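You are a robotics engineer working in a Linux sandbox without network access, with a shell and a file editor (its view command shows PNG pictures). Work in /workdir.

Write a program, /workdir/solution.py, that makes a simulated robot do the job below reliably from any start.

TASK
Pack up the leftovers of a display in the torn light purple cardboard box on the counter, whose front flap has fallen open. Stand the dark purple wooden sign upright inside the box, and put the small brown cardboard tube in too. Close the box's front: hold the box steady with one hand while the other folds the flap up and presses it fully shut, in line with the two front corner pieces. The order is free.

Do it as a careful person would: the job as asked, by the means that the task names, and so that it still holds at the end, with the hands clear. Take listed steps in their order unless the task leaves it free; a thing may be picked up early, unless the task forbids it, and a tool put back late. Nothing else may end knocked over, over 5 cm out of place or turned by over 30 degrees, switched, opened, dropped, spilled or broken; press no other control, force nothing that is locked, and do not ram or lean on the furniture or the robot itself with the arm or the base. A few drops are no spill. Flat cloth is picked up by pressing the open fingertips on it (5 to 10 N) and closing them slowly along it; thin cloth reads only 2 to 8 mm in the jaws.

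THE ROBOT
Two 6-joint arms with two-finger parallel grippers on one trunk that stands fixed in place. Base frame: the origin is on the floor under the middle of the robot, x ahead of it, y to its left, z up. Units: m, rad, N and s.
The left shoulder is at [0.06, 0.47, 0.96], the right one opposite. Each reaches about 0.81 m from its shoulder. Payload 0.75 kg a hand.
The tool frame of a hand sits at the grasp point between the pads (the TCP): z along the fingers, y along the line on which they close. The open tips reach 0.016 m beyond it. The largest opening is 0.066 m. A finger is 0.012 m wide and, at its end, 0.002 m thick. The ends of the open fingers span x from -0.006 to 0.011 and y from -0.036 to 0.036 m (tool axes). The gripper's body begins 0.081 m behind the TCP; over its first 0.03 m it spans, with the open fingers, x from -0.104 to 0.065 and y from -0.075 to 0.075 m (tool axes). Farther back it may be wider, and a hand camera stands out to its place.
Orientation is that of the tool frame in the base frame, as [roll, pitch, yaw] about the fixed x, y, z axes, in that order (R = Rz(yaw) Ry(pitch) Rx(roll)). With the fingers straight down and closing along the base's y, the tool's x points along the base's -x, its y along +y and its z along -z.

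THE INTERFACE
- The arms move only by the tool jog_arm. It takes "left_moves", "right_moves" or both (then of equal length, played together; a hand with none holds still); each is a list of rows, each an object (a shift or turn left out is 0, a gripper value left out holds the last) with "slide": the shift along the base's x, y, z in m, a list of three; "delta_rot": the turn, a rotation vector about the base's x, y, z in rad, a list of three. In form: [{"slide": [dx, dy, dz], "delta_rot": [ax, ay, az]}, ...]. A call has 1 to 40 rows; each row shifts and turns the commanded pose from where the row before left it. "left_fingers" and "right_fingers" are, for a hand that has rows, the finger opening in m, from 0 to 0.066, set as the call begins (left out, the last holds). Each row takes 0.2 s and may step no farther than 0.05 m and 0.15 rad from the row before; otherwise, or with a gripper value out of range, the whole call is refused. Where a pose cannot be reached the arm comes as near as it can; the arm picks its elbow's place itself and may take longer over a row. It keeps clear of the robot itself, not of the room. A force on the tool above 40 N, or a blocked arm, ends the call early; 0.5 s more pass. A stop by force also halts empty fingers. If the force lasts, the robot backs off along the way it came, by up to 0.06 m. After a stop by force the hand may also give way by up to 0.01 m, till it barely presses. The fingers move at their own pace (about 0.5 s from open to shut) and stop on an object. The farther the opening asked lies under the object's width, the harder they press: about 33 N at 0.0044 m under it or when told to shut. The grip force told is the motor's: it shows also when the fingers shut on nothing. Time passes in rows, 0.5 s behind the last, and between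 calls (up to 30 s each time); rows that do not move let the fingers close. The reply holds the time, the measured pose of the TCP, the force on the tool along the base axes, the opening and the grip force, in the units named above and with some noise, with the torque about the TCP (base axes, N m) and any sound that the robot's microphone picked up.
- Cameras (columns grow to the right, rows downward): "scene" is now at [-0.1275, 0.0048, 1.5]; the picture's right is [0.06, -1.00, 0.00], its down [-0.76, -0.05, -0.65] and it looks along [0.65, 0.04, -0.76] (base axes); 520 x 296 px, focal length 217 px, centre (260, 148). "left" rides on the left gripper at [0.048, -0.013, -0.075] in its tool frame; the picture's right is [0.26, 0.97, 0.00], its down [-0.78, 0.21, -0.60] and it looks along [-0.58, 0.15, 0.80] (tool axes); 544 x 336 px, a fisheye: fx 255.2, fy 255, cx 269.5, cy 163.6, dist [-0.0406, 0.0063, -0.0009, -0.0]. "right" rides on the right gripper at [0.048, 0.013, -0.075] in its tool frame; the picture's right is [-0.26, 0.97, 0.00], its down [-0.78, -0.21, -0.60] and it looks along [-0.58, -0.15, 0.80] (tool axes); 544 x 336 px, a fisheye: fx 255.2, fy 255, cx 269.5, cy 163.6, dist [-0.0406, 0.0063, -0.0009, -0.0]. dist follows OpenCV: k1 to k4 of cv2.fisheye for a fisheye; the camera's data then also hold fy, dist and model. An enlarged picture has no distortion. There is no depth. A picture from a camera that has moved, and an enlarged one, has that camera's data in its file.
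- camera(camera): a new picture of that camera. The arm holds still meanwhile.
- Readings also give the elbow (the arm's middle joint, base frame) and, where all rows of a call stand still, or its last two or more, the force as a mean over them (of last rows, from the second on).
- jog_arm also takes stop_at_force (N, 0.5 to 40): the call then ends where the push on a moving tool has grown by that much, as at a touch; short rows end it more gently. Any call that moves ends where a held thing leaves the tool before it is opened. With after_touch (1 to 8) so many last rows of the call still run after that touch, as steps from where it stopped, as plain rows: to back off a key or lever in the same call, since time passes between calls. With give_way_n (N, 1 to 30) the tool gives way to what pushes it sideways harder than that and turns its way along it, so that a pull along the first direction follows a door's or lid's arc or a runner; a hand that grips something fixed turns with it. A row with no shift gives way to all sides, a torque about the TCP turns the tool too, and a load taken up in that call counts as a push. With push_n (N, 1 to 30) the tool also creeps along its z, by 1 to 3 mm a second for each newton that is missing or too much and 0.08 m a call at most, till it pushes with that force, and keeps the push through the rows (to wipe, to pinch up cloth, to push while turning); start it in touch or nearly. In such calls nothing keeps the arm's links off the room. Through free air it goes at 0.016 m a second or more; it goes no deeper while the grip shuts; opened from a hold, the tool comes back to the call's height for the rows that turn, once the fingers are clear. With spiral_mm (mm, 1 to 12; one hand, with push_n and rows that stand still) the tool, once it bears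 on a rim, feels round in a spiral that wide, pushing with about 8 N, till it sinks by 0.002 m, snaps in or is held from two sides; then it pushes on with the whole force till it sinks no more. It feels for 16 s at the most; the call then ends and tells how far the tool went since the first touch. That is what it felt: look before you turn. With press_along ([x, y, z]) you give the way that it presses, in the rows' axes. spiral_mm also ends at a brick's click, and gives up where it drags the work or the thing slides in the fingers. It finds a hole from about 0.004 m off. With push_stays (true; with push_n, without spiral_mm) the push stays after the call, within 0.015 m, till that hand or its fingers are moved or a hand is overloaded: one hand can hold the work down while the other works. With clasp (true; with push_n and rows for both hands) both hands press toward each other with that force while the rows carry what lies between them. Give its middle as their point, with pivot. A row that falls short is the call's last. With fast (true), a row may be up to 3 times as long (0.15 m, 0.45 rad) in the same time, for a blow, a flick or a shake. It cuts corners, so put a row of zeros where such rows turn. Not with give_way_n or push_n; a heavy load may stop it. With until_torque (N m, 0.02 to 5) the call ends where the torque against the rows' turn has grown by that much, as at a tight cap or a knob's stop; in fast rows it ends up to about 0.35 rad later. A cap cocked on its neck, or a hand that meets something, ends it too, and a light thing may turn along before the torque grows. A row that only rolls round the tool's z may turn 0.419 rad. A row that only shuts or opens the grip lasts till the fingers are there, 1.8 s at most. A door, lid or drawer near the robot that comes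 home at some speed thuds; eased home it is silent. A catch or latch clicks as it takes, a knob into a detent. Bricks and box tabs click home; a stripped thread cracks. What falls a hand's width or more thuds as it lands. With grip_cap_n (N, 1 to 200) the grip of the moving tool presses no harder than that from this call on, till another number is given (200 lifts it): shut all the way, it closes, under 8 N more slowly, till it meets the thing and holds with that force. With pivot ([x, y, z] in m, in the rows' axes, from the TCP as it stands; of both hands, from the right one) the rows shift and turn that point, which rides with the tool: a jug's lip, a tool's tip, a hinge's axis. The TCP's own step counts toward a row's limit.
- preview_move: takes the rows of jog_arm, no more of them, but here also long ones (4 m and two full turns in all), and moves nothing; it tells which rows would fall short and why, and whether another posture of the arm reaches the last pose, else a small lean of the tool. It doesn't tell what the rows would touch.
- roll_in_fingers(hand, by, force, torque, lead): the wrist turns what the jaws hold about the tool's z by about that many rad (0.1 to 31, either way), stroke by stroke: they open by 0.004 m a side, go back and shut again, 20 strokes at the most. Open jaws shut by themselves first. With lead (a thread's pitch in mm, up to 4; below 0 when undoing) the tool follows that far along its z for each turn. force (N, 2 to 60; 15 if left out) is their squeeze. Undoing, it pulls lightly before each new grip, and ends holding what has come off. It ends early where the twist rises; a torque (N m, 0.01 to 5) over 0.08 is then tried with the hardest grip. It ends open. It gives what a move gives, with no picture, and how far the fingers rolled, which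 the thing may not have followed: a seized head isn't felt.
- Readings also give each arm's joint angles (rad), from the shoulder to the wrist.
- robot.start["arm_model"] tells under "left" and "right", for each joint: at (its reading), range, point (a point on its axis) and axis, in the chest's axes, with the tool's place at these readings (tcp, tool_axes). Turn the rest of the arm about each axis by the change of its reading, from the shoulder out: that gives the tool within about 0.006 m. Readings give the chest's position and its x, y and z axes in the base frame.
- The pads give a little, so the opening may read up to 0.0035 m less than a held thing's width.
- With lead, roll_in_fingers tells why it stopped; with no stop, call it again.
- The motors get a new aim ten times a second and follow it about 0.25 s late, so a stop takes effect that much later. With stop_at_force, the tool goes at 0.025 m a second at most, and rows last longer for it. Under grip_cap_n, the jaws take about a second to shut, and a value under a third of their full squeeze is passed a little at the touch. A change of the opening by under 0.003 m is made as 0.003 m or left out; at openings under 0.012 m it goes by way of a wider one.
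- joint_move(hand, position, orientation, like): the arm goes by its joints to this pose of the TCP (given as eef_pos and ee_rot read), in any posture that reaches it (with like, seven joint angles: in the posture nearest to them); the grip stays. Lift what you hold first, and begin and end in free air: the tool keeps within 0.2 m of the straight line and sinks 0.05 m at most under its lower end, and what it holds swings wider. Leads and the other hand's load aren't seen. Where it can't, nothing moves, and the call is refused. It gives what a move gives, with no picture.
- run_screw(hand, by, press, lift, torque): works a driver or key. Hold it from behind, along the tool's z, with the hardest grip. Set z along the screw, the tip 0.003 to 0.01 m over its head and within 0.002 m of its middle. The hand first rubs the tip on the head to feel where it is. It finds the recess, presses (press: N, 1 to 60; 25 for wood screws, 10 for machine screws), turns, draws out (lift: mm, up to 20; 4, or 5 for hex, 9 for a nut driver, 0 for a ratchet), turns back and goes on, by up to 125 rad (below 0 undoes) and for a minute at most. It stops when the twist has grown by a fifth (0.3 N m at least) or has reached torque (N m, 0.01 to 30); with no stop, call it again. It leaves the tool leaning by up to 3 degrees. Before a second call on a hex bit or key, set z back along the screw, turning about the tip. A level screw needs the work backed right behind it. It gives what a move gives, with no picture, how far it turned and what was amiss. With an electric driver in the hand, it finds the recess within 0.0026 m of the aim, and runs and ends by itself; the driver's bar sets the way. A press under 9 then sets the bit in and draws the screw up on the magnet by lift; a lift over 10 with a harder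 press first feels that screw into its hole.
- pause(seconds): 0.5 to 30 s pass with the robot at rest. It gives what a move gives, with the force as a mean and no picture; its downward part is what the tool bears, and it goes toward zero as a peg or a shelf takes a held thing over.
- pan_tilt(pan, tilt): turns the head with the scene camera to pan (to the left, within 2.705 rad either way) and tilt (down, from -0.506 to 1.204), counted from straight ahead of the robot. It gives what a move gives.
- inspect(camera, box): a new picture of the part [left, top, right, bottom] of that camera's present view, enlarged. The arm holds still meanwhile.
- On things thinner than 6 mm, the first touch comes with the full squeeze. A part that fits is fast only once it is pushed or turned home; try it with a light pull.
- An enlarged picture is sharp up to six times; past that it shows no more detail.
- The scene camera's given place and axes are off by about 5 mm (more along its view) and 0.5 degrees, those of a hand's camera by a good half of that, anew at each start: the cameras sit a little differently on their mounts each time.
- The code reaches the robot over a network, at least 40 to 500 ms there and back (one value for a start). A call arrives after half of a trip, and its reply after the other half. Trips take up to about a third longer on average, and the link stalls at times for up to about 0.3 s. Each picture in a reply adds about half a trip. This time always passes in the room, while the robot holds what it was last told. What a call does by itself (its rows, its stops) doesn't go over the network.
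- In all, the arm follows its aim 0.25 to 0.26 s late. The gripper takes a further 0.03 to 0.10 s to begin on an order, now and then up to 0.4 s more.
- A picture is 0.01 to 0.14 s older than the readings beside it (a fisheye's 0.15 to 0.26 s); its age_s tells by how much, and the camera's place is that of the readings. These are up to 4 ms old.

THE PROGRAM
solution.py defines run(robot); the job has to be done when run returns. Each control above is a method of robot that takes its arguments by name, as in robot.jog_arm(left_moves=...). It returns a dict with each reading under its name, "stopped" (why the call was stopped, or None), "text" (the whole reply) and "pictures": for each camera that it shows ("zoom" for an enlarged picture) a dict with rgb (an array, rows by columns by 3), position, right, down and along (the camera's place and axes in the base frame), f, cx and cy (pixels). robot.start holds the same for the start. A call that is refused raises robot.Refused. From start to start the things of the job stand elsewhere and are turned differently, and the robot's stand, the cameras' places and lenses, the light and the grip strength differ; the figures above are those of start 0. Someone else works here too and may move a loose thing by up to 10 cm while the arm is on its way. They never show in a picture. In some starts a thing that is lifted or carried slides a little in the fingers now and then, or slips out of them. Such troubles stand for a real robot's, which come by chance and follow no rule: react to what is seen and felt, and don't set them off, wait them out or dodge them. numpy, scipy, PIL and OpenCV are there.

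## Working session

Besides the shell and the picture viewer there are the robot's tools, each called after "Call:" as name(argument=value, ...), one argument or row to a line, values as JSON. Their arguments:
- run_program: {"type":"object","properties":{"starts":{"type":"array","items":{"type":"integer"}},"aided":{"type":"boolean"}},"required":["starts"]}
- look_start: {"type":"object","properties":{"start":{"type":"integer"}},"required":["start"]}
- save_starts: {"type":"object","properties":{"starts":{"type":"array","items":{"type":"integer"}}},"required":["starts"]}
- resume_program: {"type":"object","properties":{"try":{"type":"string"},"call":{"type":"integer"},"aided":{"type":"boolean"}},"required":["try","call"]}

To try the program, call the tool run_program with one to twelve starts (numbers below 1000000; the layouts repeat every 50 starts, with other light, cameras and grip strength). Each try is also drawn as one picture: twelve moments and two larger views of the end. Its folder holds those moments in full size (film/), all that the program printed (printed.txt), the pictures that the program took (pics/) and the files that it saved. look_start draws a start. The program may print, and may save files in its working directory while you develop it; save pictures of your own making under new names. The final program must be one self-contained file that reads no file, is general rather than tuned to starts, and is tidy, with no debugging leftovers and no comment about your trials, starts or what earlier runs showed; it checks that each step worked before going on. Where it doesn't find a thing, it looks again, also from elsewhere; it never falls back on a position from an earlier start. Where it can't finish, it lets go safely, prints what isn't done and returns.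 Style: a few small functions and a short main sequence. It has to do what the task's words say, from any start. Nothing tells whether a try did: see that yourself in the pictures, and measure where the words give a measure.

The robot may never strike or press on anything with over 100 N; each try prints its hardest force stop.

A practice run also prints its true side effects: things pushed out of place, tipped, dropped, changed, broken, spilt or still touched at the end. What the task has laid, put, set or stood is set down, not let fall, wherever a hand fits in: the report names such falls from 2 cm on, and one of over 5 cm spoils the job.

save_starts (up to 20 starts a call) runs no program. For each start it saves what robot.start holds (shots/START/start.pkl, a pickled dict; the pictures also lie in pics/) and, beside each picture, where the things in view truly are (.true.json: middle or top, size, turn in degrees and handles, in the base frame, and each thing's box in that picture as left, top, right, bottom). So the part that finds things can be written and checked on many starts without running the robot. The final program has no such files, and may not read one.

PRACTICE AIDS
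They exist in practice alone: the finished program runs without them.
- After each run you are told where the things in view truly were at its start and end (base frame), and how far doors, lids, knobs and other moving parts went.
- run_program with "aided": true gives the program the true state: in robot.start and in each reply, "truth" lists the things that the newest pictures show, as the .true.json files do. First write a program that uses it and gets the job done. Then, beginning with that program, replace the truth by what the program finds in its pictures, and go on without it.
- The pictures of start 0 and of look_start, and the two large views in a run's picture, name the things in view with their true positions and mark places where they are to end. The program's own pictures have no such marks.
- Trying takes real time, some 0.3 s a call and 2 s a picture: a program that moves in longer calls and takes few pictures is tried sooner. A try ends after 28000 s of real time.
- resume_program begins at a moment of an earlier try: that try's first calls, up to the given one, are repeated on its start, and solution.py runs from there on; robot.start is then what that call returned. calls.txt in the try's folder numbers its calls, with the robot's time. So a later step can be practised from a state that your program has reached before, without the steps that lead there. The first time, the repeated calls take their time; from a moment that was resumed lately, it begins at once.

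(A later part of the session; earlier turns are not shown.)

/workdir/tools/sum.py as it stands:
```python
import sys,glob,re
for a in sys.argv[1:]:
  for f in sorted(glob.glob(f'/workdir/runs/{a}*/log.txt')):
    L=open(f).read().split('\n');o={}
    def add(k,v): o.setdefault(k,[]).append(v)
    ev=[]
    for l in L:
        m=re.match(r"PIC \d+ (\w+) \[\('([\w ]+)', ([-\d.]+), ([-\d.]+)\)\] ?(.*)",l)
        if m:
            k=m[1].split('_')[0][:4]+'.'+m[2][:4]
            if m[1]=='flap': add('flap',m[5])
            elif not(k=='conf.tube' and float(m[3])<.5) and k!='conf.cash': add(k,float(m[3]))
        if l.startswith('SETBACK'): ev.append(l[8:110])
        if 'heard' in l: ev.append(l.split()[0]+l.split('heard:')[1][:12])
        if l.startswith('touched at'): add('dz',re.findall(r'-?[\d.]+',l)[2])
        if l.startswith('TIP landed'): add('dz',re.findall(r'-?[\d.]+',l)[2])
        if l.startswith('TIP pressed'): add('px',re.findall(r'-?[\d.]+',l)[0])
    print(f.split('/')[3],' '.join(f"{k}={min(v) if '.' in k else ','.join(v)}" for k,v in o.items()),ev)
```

Call:
run_program(
  starts=[4,17,28,13,26,29],
  aided=true,
)

```text
start 4: the program ran to its end; ended at 249 s after 173 calls; force stops 0; side effects: none; picture: runs/018_start4/film.png
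truly, at the start (base frame, m): desk sign middle [0.284, 0.018, 0.93], turned -15.0 degrees; torn display box top [0.431, -0.1, 0.864], turned -90.0 degrees; spent label core middle [0.404, -0.262, 0.887], turned -120.0 degrees; torn display box middle [0.429, -0.1, 0.945], turned -90.0 degrees; torn box flap middle [0.325, -0.108, 0.869], turned to 0.3 degrees (shut 88.0, open 0.0); price checker switch middle [0.506, 0.387, 0.899], turned to 12.0 degrees (shut -12.0, open 12.0); void key middle [0.506, 0.31, 0.898], slid to -0.0 (shut 0.0, open 0.003); mint swirl lid middle [0.55, 0.515, 0.883], turned -90.0 degrees; mint lip balm tester middle [0.55, 0.515, 0.866], turned -90.0 degrees; lemon swirl lid middle [0.55, 0.59, 0.883], turned -90.0 degrees; clear key middle [0.506, 0.25, 0.898], slid to -0.0 (shut 0.0, open 0.003); lemon lip balm tester middle [0.55, 0.59, 0.866], turned -90.0 degrees; mint lip balm middle [0.55, 0.705, 0.877], turned -85.0 degrees
truly, at the end (base frame, m): desk sign middle [0.457, -0.058, 0.934], turned 67.0 degrees; torn display box top [0.443, -0.095, 0.864], turned -92.0 degrees; spent label core middle [0.479, -0.154, 0.892], turned 114.0 degrees; torn display box middle [0.442, -0.094, 0.945], turned -92.0 degrees; torn box flap middle [0.372, -0.099, 0.894], turned to 88.0 degrees (shut 88.0, open 0.0); price checker switch middle [0.506, 0.387, 0.899], turned to 12.0 degrees (shut -12.0, open 12.0); void key middle [0.506, 0.31, 0.898], slid to -0.0 (shut 0.0, open 0.003); clear key middle [0.506, 0.25, 0.898], slid to -0.0 (shut 0.0, open 0.003); cash box lid middle [0.587, -0.43, 0.95], turned to -0.0 degrees (shut 0.0, open 105.0); mint swirl lid middle [0.55, 0.515, 0.883], turned -90.0 degrees; cash box middle [0.59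, -0.43, 0.897], turned -90.0 degrees; mint lip balm tester middle [0.55, 0.515, 0.866], turned -90.0 degrees
truly, parts that move: torn box flap turns from 88 (shut) to 0 (open) degrees: 0.3 at the start, 0.3 to 88 on the way, 88 at the end; price checker switch turns from -12 (shut) to 12 (open) degrees: 12 at the start, 12 to 12 on the way, 12 at the end; void key slides from 0 (shut) to 3 (open) mm: -0 at the start, -0 to -0 on the way, -0 at the end; clear key slides from 0 (shut) to 3 (open) mm: -0 at the start, -0 to -0 on the way, -0 at the end; cash box lid turns from 0 (shut) to 105 (open) degrees: -0 at the start, -0 to -0 on the way, -0 at the end; cash box key turns from 0 (shut) to 90 (open) degrees: 0 at the start, 0 to 0 on the way, 0 at the end; top supply chest drawer slides from 0 (shut) to 615 (open) mm: 0 at the start, 0 to 0 on the way, 0 at the end; second supply chest drawer slides from 0 (shut) to 615 (open) mm: 0 at the start, 0 to 0 on the way, 0 at the end

start 17: the program ran to its end; ended at 282 s after 173 calls; force stops 0; side effects: none; picture: runs/018_start17/film.png
truly, at the start (base frame, m): desk sign middle [0.319, 0.046, 0.93], turned -130.0 degrees; torn display box top [0.481, -0.1, 0.864], turned -90.0 degrees; spent label core middle [0.315, -0.414, 0.887], turned 73.0 degrees; torn display box middle [0.479, -0.1, 0.945], turned -90.0 degrees; torn box flap middle [0.375, -0.108, 0.869], turned to 0.3 degrees (shut 88.0, open 0.0); price checker switch middle [0.556, 0.387, 0.899], turned to 12.0 degrees (shut -12.0, open 12.0); void key middle [0.556, 0.31, 0.898], slid to -0.0 (shut 0.0, open 0.003); mint swirl lid middle [0.6, 0.515, 0.883], turned -90.0 degrees; lemon swirl lid middle [0.6,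 0.59, 0.883], turned -90.0 degrees; clear key middle [0.556, 0.25, 0.898], slid to -0.0 (shut 0.0, open 0.003); lemon lip balm tester middle [0.6, 0.59, 0.866], turned -90.0 degrees
truly, at the end (base frame, m): desk sign middle [0.495, -0.084, 0.934], turned -110.0 degrees; torn display box top [0.491, -0.103, 0.864], turned -93.0 degrees; spent label core middle [0.524, -0.163, 0.892], turned 123.0 degrees; torn display box middle [0.489, -0.103, 0.945], turned -93.0 degrees; torn box flap middle [0.42, -0.107, 0.893], turned to 88.0 degrees (shut 88.0, open 0.0); price checker switch middle [0.556, 0.387, 0.899], turned to 12.0 degrees (shut -12.0, open 12.0); void key middle [0.556, 0.31, 0.898], slid to -0.0 (shut 0.0, open 0.003); clear key middle [0.556, 0.25, 0.898], slid to -0.0 (shut 0.0, open 0.003); cash box lid middle [0.637, -0.43, 0.95], turned to -0.0 degrees (shut 0.0, open 105.0); mint swirl lid middle [0.6, 0.515, 0.883], turned -90.0 degrees
truly, parts that move: torn box flap turns from 88 (shut) to 0 (open) degrees: 0.3 at the start, 0.1 to 88 on the way, 88 at the end; price checker switch turns from -12 (shut) to 12 (open) degrees: 12 at the start, 12 to 12 on the way, 12 at the end; void key slides from 0 (shut) to 3 (open) mm: -0 at the start, -0 to -0 on the way, -0 at the end; clear key slides from 0 (shut) to 3 (open) mm: -0 at the start, -0 to -0 on the way, -0 at the end; cash box key turns from 0 (shut) to 90 (open) degrees: 0 at the start, 0 to 0 on the way, 0 at the end; cash box lid turns from 0 (shut) to 105 (open) degrees: -0 at the start, -0 to -0 on the way, -0 at the end; top supply chest drawer slides from 0 (shut) to 615 (open) mm: 0 at the start, 0 to 0 on the way, 0 at the end; second supply chest drawer slides from 0 (shut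) to 615 (open) mm: 0 at the start, 0 to 0 on the way, 0 at the end

start 28: the program ran to its end; ended at 253 s after 165 calls; force stops 0; side effects: none; picture: runs/018_start28/film.png
truly, at the start (base frame, m): desk sign middle [0.379, 0.072, 0.93], turned -33.0 degrees; torn display box top [0.439, -0.152, 0.864], turned -93.0 degrees; spent label core middle [0.281, -0.396, 0.887], turned 130.0 degrees; torn display box middle [0.437, -0.152, 0.945], turned -93.0 degrees; torn box flap middle [0.332, -0.154, 0.869], turned to 0.5 degrees (shut 88.0, open 0.0); price checker switch middle [0.506, 0.388, 0.899], turned to 12.0 degrees (shut -12.0, open 12.0); void key middle [0.506, 0.31, 0.898], slid to -0.0 (shut 0.0, open 0.003); mint swirl lid middle [0.55, 0.515, 0.883], turned -90.0 degrees; mint lip balm tester middle [0.55, 0.515, 0.866], turned -90.0 degrees; cash box key middle [0.522, -0.43, 0.946], turned to 0.0 degrees (shut 0.0, open 90.0); lemon swirl lid middle [0.55, 0.59, 0.883], turned -90.0 degrees; clear key middle [0.506, 0.25, 0.898], slid to -0.0 (shut 0.0, open 0.003); cash box lid middle [0.587, -0.43, 0.95], turned to -0.0 degrees (shut 0.0, open 105.0); mint lip balm middle [0.55, 0.705, 0.877], turned -85.0 degrees
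truly, at the end (base frame, m): desk sign middle [0.451, -0.121, 0.934], turned -46.0 degrees; torn display box top [0.442, -0.151, 0.864], turned -98.0 degrees; spent label core middle [0.469, -0.211, 0.892], turned -180.0 degrees; torn display box middle [0.44, -0.151, 0.945], turned -98.0 degrees; torn box flap middle [0.372, -0.148, 0.893], turned to 88.0 degrees (shut 88.0, open 0.0); cash box key middle [0.522, -0.43, 0.946], turned to 0.0 degrees (shut 0.0, open 90.0); price checker switch middle [0.506, 0.388, 0.899], turned to 12.0 degrees (shut -12.0, open 12.0); void key middle [0.506, 0.31, 0.898], slid to -0.0 (shut 0.0, open 0.003); clear key middle [0.506, 0.25, 0.898], slid to -0.0 (shut 0.0, open 0.003); cash box lid middle [0.587, -0.43, 0.95], turned to -0.0 degrees (shut 0.0, open 105.0); mint swirl lid middle [0.55, 0.515, 0.883], turned -90.0 degrees; mint lip balm tester middle [0.55, 0.515, 0.866], turned -90.0 degrees; cash box middle [0.59, -0.43, 0.897], turned -90.0 degrees; lemon swirl lid middle [0.55, 0.59, 0.883], turned -90.0 degrees
truly, parts that move: torn box flap turns from 88 (shut) to 0 (open) degrees: 0.5 at the start, 0 to 88 on the way, 88 at the end; price checker switch turns from -12 (shut) to 12 (open) degrees: 12 at the start, 12 to 12 on the way, 12 at the end; void key slides from 0 (shut) to 3 (open) mm: -0 at the start, -0 to -0 on the way, -0 at the end; cash box key turns from 0 (shut) to 90 (open) degrees: 0 at the start, 0 to 0 on the way, 0 at the end; clear key slides from 0 (shut) to 3 (open) mm: -0 at the start, -0 to -0 on the way, -0 at the end; cash box lid turns from 0 (shut) to 105 (open) degrees: -0 at the start, -0 to -0 on the way, -0 at the end; top supply chest drawer slides from 0 (shut) to 615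 (open) mm: 0 at the start, 0 to 0 on the way, 0 at the end; second supply chest drawer slides from 0 (shut) to 615 (open) mm: 0 at the start, 0 to 0 on the way, 0 at the end

start 13: the program ran to its end; ended at 239 s after 168 calls; force stops 0; side effects: none; picture: runs/018_start13/film.png
truly, at the start (base frame, m): desk sign middle [0.467, 0.183, 0.93], turned 153.0 degrees; torn display box top [0.417, -0.093, 0.864], turned -108.0 degrees; spent label core middle [0.248, -0.349, 0.887], turned -78.0 degrees; torn display box middle [0.415, -0.093, 0.945], turned -108.0 degrees; torn box flap middle [0.313, -0.069, 0.869], turned to 0.3 degrees (shut 88.0, open 0.0); price checker switch middle [0.506, 0.388, 0.899], turned to 12.0 degrees (shut -12.0, open 12.0); void key middle [0.506, 0.31, 0.898], slid to -0.0 (shut 0.0, open 0.003); mint swirl lid middle [0.55, 0.515, 0.883], turned -90.0 degrees; mint lip balm tester middle [0.55, 0.515, 0.866], turned -90.0 degrees; lemon swirl lid middle [0.55, 0.59, 0.883], turned -90.0 degrees; lemon lip balm tester middle [0.55, 0.59, 0.866], turned -90.0 degrees; cash box key middle [0.522, -0.43, 0.946], turned to 0.0 degrees (shut 0.0, open 90.0); mint lip balm middle [0.55, 0.705, 0.877], turned -85.0 degrees
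truly, at the end (base frame, m): desk sign middle [0.437, -0.066, 0.934], turned 114.0 degrees; torn display box top [0.421, -0.088, 0.864], turned -108.0 degrees; spent label core middle [0.44, -0.143, 0.892], turned -74.0 degrees; torn display box middle [0.419, -0.088, 0.945], turned -108.0 degrees; torn box flap middle [0.352, -0.073, 0.893], turned to 88.0 degrees (shut 88.0, open 0.0); price checker switch middle [0.506, 0.388, 0.899], turned to 12.0 degrees (shut -12.0, open 12.0); cash box key middle [0.522, -0.43, 0.946], turned to 0.0 degrees (shut 0.0, open 90.0); void key middle [0.506, 0.31, 0.898], slid to -0.0 (shut 0.0, open 0.003); cash box lid middle [0.587, -0.43, 0.95], turned to -0.0 degrees (shut 0.0, open 105.0); mint swirl lid middle [0.55, 0.515, 0.883], turned -90.0 degrees; mint lip balm tester middle [0.55, 0.515, 0.866], turned -90.0 degrees; lemon swirl lid middle [0.55, 0.59, 0.883], turned -90.0 degrees; cash box middle [0.59, -0.43, 0.897], turned -90.0 degrees; lemon lip balm tester middle [0.55, 0.59, 0.866], turned -90.0 degrees
truly, parts that move: torn box flap turns from 88 (shut) to 0 (open) degrees: 0.3 at the start, 0.3 to 88 on the way, 88 at the end; price checker switch turns from -12 (shut) to 12 (open) degrees: 12 at the start, 12 to 12 on the way, 12 at the end; void key slides from 0 (shut) to 3 (open) mm: -0 at the start, -0 to -0 on the way, -0 at the end; cash box key turns from 0 (shut) to 90 (open) degrees: 0 at the start, 0 to 0 on the way, 0 at the end; cash box lid turns from 0 (shut) to 105 (open) degrees: -0 at the start, -0 to -0 on the way, -0 at the end; clear key slides from 0 (shut) to 3 (open) mm: -0 at the start, -0 to -0 on the way, -0 at the end; top supply chest drawer slides from 0 (shut) to 615 (open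) mm: 0 at the start, 0 to 0 on the way, 0 at the end; second supply chest drawer slides from 0 (shut) to 615 (open) mm: 0 at the start, 0 to 0 on the way, 0 at the end

start 26: the program ran to its end; ended at 406 s after 285 calls; force stops 0; side effects: block sign tipped; picture: runs/018_start26/film.png
truly, at the start (base frame, m): desk sign middle [0.442, 0.253, 0.93], turned -106.0 degrees; torn display box top [0.481, 0.0, 0.864], turned -90.0 degrees; spent label core middle [0.384, -0.19, 0.887], turned -46.0 degrees; torn display box middle [0.479, 0.0, 0.945], turned -90.0 degrees; torn box flap middle [0.375, -0.008, 0.869], turned to 0.3 degrees (shut 88.0, open 0.0); price checker switch middle [0.556, 0.488, 0.899], turned to 12.0 degrees (shut -12.0, open 12.0); void key middle [0.556, 0.41, 0.898], slid to -0.0 (shut 0.0, open 0.003); clear key middle [0.556, 0.35, 0.898], slid to -0.0 (shut 0.0, open 0.003); cash box lid middle [0.637, -0.33, 0.95], turned to -0.0 degrees (shut 0.0, open 105.0); mint swirl lid middle [0.6, 0.615, 0.883], turned -90.0 degrees
truly, at the end (base frame, m): desk sign middle [0.485, 0.034, 0.905], turned -84.0 degrees; spent label core middle [0.531, -0.035, 0.892], turned -40.0 degrees; torn display box middle [0.493, 0.004, 0.945], turned -87.0 degrees; torn box flap middle [0.425, -0.006, 0.894], turned to 87.9 degrees (shut 88.0, open 0.0); clear key middle [0.556, 0.35, 0.898], slid to -0.0 (shut 0.0, open 0.003); void key middle [0.556, 0.41, 0.898], slid to -0.0 (shut 0.0, open 0.003); price checker switch middle [0.556, 0.488, 0.899], turned to 12.0 degrees (shut -12.0, open 12.0); cash box lid middle [0.637, -0.33, 0.95], turned to -0.0 degrees (shut 0.0, open 105.0); cash box middle [0.64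, -0.33, 0.897], turned -90.0 degrees
truly, parts that move: torn box flap turns from 88 (shut) to 0 (open) degrees: 0.3 at the start, -0 to 88 on the way, 87.9 at the end; price checker switch turns from -12 (shut) to 12 (open) degrees: 12 at the start, 12 to 12 on the way, 12 at the end; void key slides from 0 (shut) to 3 (open) mm: -0 at the start, -0 to -0 on the way, -0 at the end; clear key slides from 0 (shut) to 3 (open) mm: -0 at the start, -0 to -0 on the way, -0 at the end; cash box lid turns from 0 (shut) to 105 (open) degrees: -0 at the start, -0 to -0 on the way, -0 at the end; cash box key turns from 0 (shut) to 90 (open) degrees: 0 at the start, 0 to 0 on the way, 0 at the end; top supply chest drawer slides from 0 (shut) to 615 (open) mm: 0 at the start, 0 to 0 on the way, 0 at the end; print key slides from 0 (shut) to 3 (open) mm: -0 at the start, -0 to -0 on the way, -0 at the end
Setback: the sign was not found
Setback: the sign was not found
Setback: the sign was not found
Not done: the sign does not stand in the box

start 29: the program ran to its end; ended at 335 s after 264 calls; force stops 0; side effects: block sign tipped; picture: runs/018_start29/film.png
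truly, at the start (base frame, m): desk sign middle [0.466, 0.107, 0.93], turned 131.0 degrees; torn display box top [0.431, -0.1, 0.864], turned -90.0 degrees; spent label core middle [0.348, -0.391, 0.887], turned 140.0 degrees; torn display box middle [0.429, -0.1, 0.945], turned -90.0 degrees; torn box flap middle [0.325, -0.108, 0.869], turned to 0.3 degrees (shut 88.0, open 0.0); price checker switch middle [0.506, 0.387, 0.899], turned to 12.0 degrees (shut -12.0, open 12.0); void key middle [0.506, 0.31, 0.898], slid to -0.0 (shut 0.0, open 0.003); mint swirl lid middle [0.55, 0.515, 0.883], turned -90.0 degrees; mint lip balm tester middle [0.55, 0.515, 0.866], turned -90.0 degrees; lemon swirl lid middle [0.55, 0.59, 0.883], turned -90.0 degrees; clear key middle [0.506, 0.25, 0.898], slid to -0.0 (shut 0.0, open 0.003); lemon lip balm tester middle [0.55, 0.59, 0.866], turned -90.0 degrees; mint lip balm middle [0.55, 0.705, 0.877], turned -85.0 degrees
truly, at the end (base frame, m): desk sign middle [0.436, -0.088, 0.902], turned 89.0 degrees; spent label core middle [0.478, -0.168, 0.892], turned 166.0 degrees; torn display box middle [0.445, -0.107, 0.945], turned -95.0 degrees; torn box flap middle [0.376, -0.108, 0.893], turned to 88.0 degrees (shut 88.0, open 0.0); price checker switch middle [0.506, 0.387, 0.899], turned to 12.0 degrees (shut -12.0, open 12.0); void key middle [0.506, 0.31, 0.898], slid to -0.0 (shut 0.0, open 0.003); clear key middle [0.506, 0.25, 0.898], slid to -0.0 (shut 0.0, open 0.003); cash box lid middle [0.587, -0.43, 0.95], turned to -0.0 degrees (shut 0.0, open 105.0); mint swirl lid middle [0.55, 0.515, 0.883], turned -90.0 degrees; cash box middle [0.59, -0.43, 0.897], turned -90.0 degrees; mint lip balm tester middle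 [0.55, 0.515, 0.866], turned -90.0 degrees; lemon swirl lid middle [0.55, 0.59, 0.883], turned -90.0 degrees; lemon lip balm tester middle [0.55, 0.59, 0.866], turned -90.0 degrees
truly, parts that move: torn box flap turns from 88 (shut) to 0 (open) degrees: 0.3 at the start, -0 to 88 on the way, 88 at the end; price checker switch turns from -12 (shut) to 12 (open) degrees: 12 at the start, 12 to 12 on the way, 12 at the end; void key slides from 0 (shut) to 3 (open) mm: -0 at the start, -0 to -0 on the way, -0 at the end; clear key slides from 0 (shut) to 3 (open) mm: -0 at the start, -0 to -0 on the way, -0 at the end; cash box lid turns from 0 (shut) to 105 (open) degrees: -0 at the start, -0 to -0 on the way, -0 at the end; cash box key turns from 0 (shut) to 90 (open) degrees: 0 at the start, 0 to 0 on the way, 0 at the end; top supply chest drawer slides from 0 (shut) to 615 (open) mm: 0 at the start, 0 to 0 on the way, 0 at the end; second supply chest drawer slides from 0 (shut) to 615 (open) mm: 0 at the start, 0 to 0 on the way, 0 at the end
Setback: the sign was not found
Setback: the sign was not found
Setback: the sign was not found
Not done: the sign does not stand in the box
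```

```bash
cd /workdir && python3 tools/sum.py 018
```

```text
018_start13 conf.box=0.5 sigh.box=0.43 flap=3,3,3,46,89 conf.sign=0.63 conf.tube=0.9 sigh.tube=0.95 dz=4.5,-0.6,3.3 sigh.sign=0.53 held.sign=0.7 px=-3.9 []
018_start17 conf.box=0.43 sigh.box=0.46 flap=3,3,3,51,88 conf.sign=0.45 conf.tube=0.93 sigh.tube=0.94 dz=0.8,-3.2,-1.5 sigh.sign=0.46 held.sign=0.68 px=3.8 []
018_start26 conf.box=0.47 sigh.box=0.34 flap=3,3,3,3,3,3,25,81,71,88 conf.sign=0.05 conf.tube=0.88 sigh.tube=0.93 dz=-0.1,0.8,8. sigh.sign=0.56 held.sign=0.68 px=-0.2,-1.7 ['the sign was not found', 'the sign was not found', 'the sign was not found', '289.2 thud']
018_start28 conf.box=0.5 sigh.box=0.48 flap=4,4,3,32,88 conf.sign=0.63 conf.tube=0.95 sigh.tube=0.93 dz=2.9,-4.6,2.7 sigh.sign=0.49 held.sign=0.65 px=-0.2 ['226.1 thud']
018_start29 conf.box=0.45 sigh.box=0.39 flap=3,3,3,2,3,3,62,67,68,86 conf.sign=0.03 conf.tube=0.93 sigh.tube=0.93 dz=1.2,5.8,-3.3 sigh.sign=0.7 held.sign=0.73 px=3.,-0.7 ['the sign was not found', 'the sign was not found', 'the sign was not found', '239.2 thud']
018_start4 conf.box=0.3 sigh.box=0.46 flap=3,3,2,49,88 conf.sign=0.56 conf.tube=0.84 sigh.tube=0.92 dz=3.9,0.,1.1 sigh.sign=0.7 held.sign=0.71 px=3.8 ['219.8 thud']
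```

```bash
cd /workdir && ls && ls runs | tail -20 && wc -l parts/*.py && cat parts/a_geom.py parts/c_arm.py
```

```text
__pycache__
build.sh
parts
pics
runs
shots
solution.py
start0
tools
009_start9
010_start9
011_start9
012_start9
013_start9
014_start9
015_start9
016_start0
017_start17
017_start18
017_start25
017_start28
017_start38
017_start4
018_start13
018_start17
018_start26
018_start28
018_start29
018_start4
  141 parts/a_geom.py
  128 parts/b_see.py
  135 parts/c_arm.py
  125 parts/d_scene.py
  107 parts/e_plan.py
  193 parts/f_steps.py
   47 parts/y_debug.py
  876 total
"""Pack the sign and the tube into the torn box, then shut its front flap.

Things are found by matching their outlines to colour edges in the pictures. The head
camera places them on the counter; before a hand touches anything, its own camera
measures how far the hand truly is from its readings. Poses are 4 x 4 matrices.
"""
import cv2
import numpy as np
from numpy.linalg import inv, norm
from scipy.spatial import cKDTree
from scipy.spatial.transform import Rotation

COUNTER = 0.86
LILAC, PALE, PURPLE, BROWN, BLUE, BLACK, SHADE = range(7)
random = np.random.default_rng(0)


# ---------------------------------------------------------------- geometry

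def shift(x=0.0, y=0.0, z=0.0):
    vector = np.stack(np.broadcast_arrays(x, y, z), -1)
    pose = np.tile(np.eye(4), vector.shape[:-1] + (1, 1))
    pose[..., :3, 3] = vector
    return pose


def turn(x=0.0, y=0.0, z=0.0):
    vector = np.stack(np.broadcast_arrays(x, y, z), -1)
    pose = np.tile(np.eye(4), vector.shape[:-1] + (1, 1))
    pose[..., :3, :3] = Rotation.from_rotvec(vector.reshape(-1, 3)).as_matrix().reshape(vector.shape + (3,))
    return pose


def carry(pose, points):
    """Points of a frame, given in the frame that the pose (or each of the poses) lies in."""
    return points @ np.swapaxes(pose[..., :3, :3], -1, -2) + pose[..., None, :3, 3]


def nudge(pose, step):
    """The pose shifted by step[:3] and turned on the spot by step[3:], both in base axes."""
    step = np.asarray(step, float)
    moved = turn(*step.T[3:]) @ pose
    moved[..., :3, 3] = pose[..., :3, 3] + step[..., :3]
    return moved


def step_between(start, end):
    spin = Rotation.from_matrix(end[:3, :3] @ start[:3, :3].T).as_rotvec()
    return np.r_[end[:3, 3] - start[:3, 3], spin]


def along(poses, count=8):
    """Poses on the straight lines through those given."""
    parts = np.linspace(0, 1, count + 1)[1:, None]
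    return np.concatenate([nudge(a, parts * step_between(a, b)) for a, b in zip(poses, poses[1:])])


def put(poses, x=None, y=None, z=None):
    """The poses with some of their coordinates replaced."""
    poses = poses.copy()
    for axis, value in enumerate((x, y, z)):
        if value is not None:
            poses[..., axis, 3] = value
    return poses


# ---------------------------------------------------------------- what things look like

class Shape:
    """A thing's coloured faces, each listed anticlockwise, sampled along their edges."""

    def __init__(self, name, faces, spacing, least_share=0.3):
        self.name, self.faces, self.least_share = name, faces, least_share
        edges = {}
        for colour, corners in faces:
            normal = np.cross(np.subtract(corners[1], corners[0]), np.subtract(corners[2], corners[1]))
            for a, b in zip(corners, corners[1:] + corners[:1]):
                edges[colour, a, b] = normal, edges.pop((colour, b, a), [np.zeros(3)])[0]
        samples = []
        for (colour, a, b), normals in edges.items():
            count = int(np.ceil(norm(np.subtract(b, a)) / spacing))
            piece = np.subtract(b, a) / count
            samples += [([a + (i + 0.5) * piece, piece, *normals], colour) for i in range(count)]
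        vectors, self.colours = map(np.float32, zip(*samples))
        self.points, self.pieces, *self.normals = np.swapaxes(vectors, 0, 1)

    def surface(self):
        grids = [np.linspace(np.linspace(a, b, 50), np.linspace(d, c, 50), 50) for _, (a, b, c, d, *_) in self.faces]
        points = np.reshape(grids, (-1, 3))
        return points[np.unique(np.round(points / 0.004), axis=0, return_index=True)[1]]


def prism(colour, outline, bottom, top, front=None):
    sides = [[(*a, bottom), (*b, bottom), (*b, top), (*a, top)]
             for a, b in zip(outline, outline[1:] + outline[:1])]
    ends = [[(*a, top) for a in outline], [(*a, bottom) for a in outline[::-1]]]
    return [(colour if front is None else front, sides[0])] + [(colour, f) for f in sides[1:] + ends]


def rectangle(x0, x1, y0, y1):
    return [(x0, y0), (x1, y0), (x1, y1), (x0, y1)]


def wall(a, b):
    """Both faces of a wall of the box, from its two top corners."""
    outside = [(*a[:2], 0), (*b[:2], 0), b, a]
    return [(LILAC, outside), (BROWN, outside[::-1])]


def fingertip(side):
    """The outer part of an open finger, in the tool's frame."""
    root = [(x, y, -0.025) for x, y in rectangle(-0.012, 0.017, *sorted([side * 0.0357, side * 0.053]))]
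    tip = [(x, y, 0.013) for x, y in rectangle(0.0, 0.009, *sorted([side * 0.033, side * 0.036]))]
    return [(BLACK, [root[i - 1], root[i], tip[i], tip[i - 1]]) for i in range(4)] + [(BLACK, tip)]


def hinge(angle):
    return shift(z=0.002) @ turn(y=angle)


def box_with_flap(angle):
    flap = [(colour, list(map(tuple, carry(hinge(angle), np.array(face))))) for colour, face in FLAP.faces]
    return Shape("box", BOX.faces + flap, 0.015)


# The box's frame lies on the counter in the middle of the flap's hinge; x points into the box.
RIM = [(0.002, -0.079, 0.143), (0.002, -0.122, 0.144), (0.147, -0.122, 0.166),
       (0.148, 0.127, 0.167), (0.0, 0.120, 0.142), (-0.001, 0.081, 0.145)]
WALLS = [face for a, b in zip(RIM, RIM[1:]) for face in wall(a, b)]
BOX = Shape("box", WALLS + [(BROWN, [(*a[:2], 0) for a in RIM])], 0.015, 0.17)
FOLDS = [(0.0, -0.002), (-0.061, -0.001), (-0.061, 0.004), (-0.008, 0.03)]
FLAP = Shape("flap", [(LILAC, [(x, 0.076, z), (x, -0.076, z), (u, -0.076, w), (u, 0.076, w)])
                      for (x, z), (u, w) in zip(FOLDS, FOLDS[1:])], 0.015)
SIGN = Shape("sign", prism(PURPLE, rectangle(-0.044, 0.044, -0.014, 0.022), 0, 0.007)
             + prism(PALE, rectangle(-0.0435, 0.0435, -0.004, 0.004), 0.007, 0.14, PURPLE), 0.012)
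RING = [(0.0127 * np.cos(a), 0.0127 * np.sin(a)) for a in np.arange(16) * np.pi / 8]
TUBE = Shape("tube", prism(BROWN, RING, -0.027, 0.027), 0.012, 0.55)
BORE = Shape("tube", [(SHADE, [(0.85 * x, 0.85 * y, 0.027) for x, y in RING])], 0.012)
CASH_BOX = Shape("cash box", prism(BLUE, rectangle(-0.09, 0.09, -0.125, 0.125), 0, 0.093), 0.03)
FINGERS = Shape("fingers", fingertip(1) + fingertip(-1), 0.003)


# ---------------------------------------------------------------- the arms

DOWN = np.diag([-1.0, 1.0, -1.0, 1.0])
OPEN, AJAR = 0.066, 0.05


class Setback(Exception):
    """A step did not go as planned; the scene has to be looked at again."""


def hand_balls(opening):
    """Balls (x, y, z, radius) that fill the hand, in the tool's frame."""
    finger = [(0.003, 0.002, 0.011, 0.005), (0.003, 0.003, 0.002, 0.007)]
    finger += [(0.003 + side * x, y, z, radius) for side in (-1, 1) for x, y, z, radius in (
        (0.006, 0.005, -0.008, 0.006), (0.010, 0.008, -0.02, 0.007), (0.013, 0.011, -0.034, 0.009),
        (0.017, 0.014, -0.05, 0.011), (0.008, 0.014, -0.068, 0.014))]
    balls = [(x, side * (y + opening / 2), z, r) for side in (-1, 1) for x, y, z, r in finger]
    balls += [(x, y, -0.092, 0.017) for x in (-0.012, 0.012) for y in np.linspace(-0.062, 0.062, 8)]
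    balls += [(0.052, y, -0.084, 0.014) for y in (-0.013, 0.013)]
    balls += [(x, 0, -0.122, 0.028) for x in (-0.088, -0.06, -0.03)]
    return np.array(balls + [(0, 0, z, 0.038) for z in (-0.125, -0.16, -0.2)])


class Arm:
    """One arm. Its poses are true ones: the readings, put right by what its camera has seen."""

    def __init__(self, robot, side):
        self.robot, self.side, self.reading = robot, side, robot.start
        self.sign = 1 if side == "left" else -1
        self.shoulder = np.add(robot.start["chest position"], [0.06, self.sign * 0.47, 0])
        self.home = shift(0.27, self.sign * 0.36, 1.13) @ turn(z=-self.sign * 0.95) @ DOWN
        self.offset, self.twist, self.mount = np.zeros(3), np.eye(4), np.eye(4)
        self.white, self.trail = None, []

    @property
    def read_pose(self):
        spin = Rotation.from_euler("xyz", self.reading[self.side + "_ee_rot"]).as_rotvec()
        return shift(*self.reading[self.side + "_eef_pos"]) @ turn(*spin)

    @property
    def pose(self):
        return self.as_true(self.read_pose)

    @property
    def opening(self):
        return self.reading[self.side + "_grip_width"]

    def as_true(self, poses):
        return shift(*self.offset) @ poses @ self.twist

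    def as_read(self, poses):
        return shift(*-self.offset) @ poses @ self.twist.T

    def slack(self, tools):
        """How far the tool poses lie inside the arm's reach and joint ranges, roughly in metres."""
        tools = self.as_read(tools)
        x, y, z = np.moveaxis(tools[..., :3, 3] - 0.2 * tools[..., :3, 2] - self.shoulder, -1, 0)
        span = np.sqrt(x * x + y * y + z * z)
        dip = np.arccos(np.minimum((span * span - 0.0035) / (0.6 * span), 1)) - np.arcsin(z / span)
        wrist = np.swapaxes(turn(z=np.arctan2(y, x)) @ turn(y=dip), -1, -2) @ tools
        bend = np.arccos(np.clip(wrist[..., 0, 2], -1, 1))
        rolls = np.abs([np.arctan2(wrist[..., 0, 1], -wrist[..., 0, 0]), np.arctan2(wrist[..., 1, 2], -wrist[..., 2, 2])])
        return np.min([0.6 - span, span - 0.22, (2.15 - bend) / 5, (bend - 0.25) / 5, (2.85 - rolls.max(0)) / 10], 0)

    def jog(self, steps, fingers=None, **options):
        rows = [{"slide": list(map(float, s[:3])), "delta_rot": list(map(float, s[3:]))} for s in steps]
        if fingers is not None:
            options[self.side + "_fingers"] = fingers
        self.reading = self.robot.jog_arm(**{self.side + "_moves": rows}, **options)
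        DEBUG.jog(self, len(rows))
        if self.reading["stopped"]:
            raise Setback(f"the {self.side} arm was stopped: {self.reading['stopped']}")

    def go(self, *goals, within=0.004, pace=0.02, fingers=None):
        """Go through the goals in straight lines, then make up for what the soft joints fell short by."""
        for start, goal in zip((self.pose,) + goals, goals):
            step = step_between(start, goal)
            count = min(int(max(norm(step[:3]), norm(step[3:]) / 5) / pace) + 1, 40)
            self.trail.append(self.as_read(start))
            self.jog([step / count] * count, fingers)
        extra = []
        for _ in range(5):
            miss = step_between(self.pose, goals[-1])
            DEBUG.log('   miss', miss * 1000)
            if max(norm(miss[:3]), norm(miss[3:]) / 10) < within:
                return
            extra += [miss / 2 * min(1, 0.1 / norm(miss))] * 2
            self.jog(extra[-2:])
        if norm(step_between(self.pose, goals[-1])[:3]) > 0.006 + within:
            self.jog(np.negative(extra))
            raise Setback(f"the {self.side} hand did not get there")

    def set_fingers(self, opening, **options):
        self.jog(np.zeros((7, 6)), opening, **options)
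        return self.opening

    def push(self, way, force, slide=(0, 0, 0), rows=5, **options):
        """Push one way for some rows while sliding along another; tell how far the hand went."""
        start = self.pose[:3, 3]
        self.jog([np.r_[slide, 0, 0, 0] / rows] * rows, push_n=force, press_along=list(map(float, way)), **options)
        return self.pose[:3, 3] - start

    def touch(self, way, force, limit):
        """Creep one way with a light push till something holds the hand up."""
        start = self.pose[:3, 3]
        self.push(way, force)
        while self.push(way, force) @ way > 0.001:
            if (self.pose[:3, 3] - start) @ way > limit:
                raise Setback(f"the {self.side} hand met nothing")

    def look(self):
        """The hand camera's view, placed in the tool's frame; the first one is squared up on the fingertips."""
        view = View(self.robot.inspect(camera=self.side, box=[110, 10, 430, 330])["pictures"]["zoom"], self.white)
        self.reading = self.robot.pause(seconds=0.5)
        view.pose = inv(self.read_pose) @ view.pose
        if self.white is None:
            self.white = view.white
            self.mount = inv(correction(view, FINGERS, np.eye(4), np.repeat([0.003, 0], 3)))
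            DEBUG.log('mount', self.mount[:3, 3] * 1000)
        view.pose = self.mount @ view.pose
        return view

    def sight(self, shape, pose, doubt=(0.012, 0.045), load=None):
        """Put the hand's pose right by a thing whose pose is known, looking past the points of its load."""
        view = self.look()
        if load is not None:
            view.hide(load)
        seen = correction(view, shape, inv(self.pose) @ pose, np.repeat(doubt, 3)) @ inv(self.pose) @ pose
        hand = pose @ inv(seen)
        DEBUG.show('sight_' + self.side, view, [(shape, seen)], step_between(self.pose, hand) * [1e3, 1e3, 1e3, 57, 57, 57], prior=inv(self.pose) @ pose)
        if view.share(shape, seen) < 0.25 or norm(step_between(self.pose, hand) / np.repeat(doubt, 3)) > 4:
            raise Setback(f"the {shape.name} is not where it was")
        self.offset = hand[:3, 3] - self.read_pose[:3, 3]
        self.twist[:3, :3] = self.read_pose[:3, :3].T @ hand[:3, :3]
```

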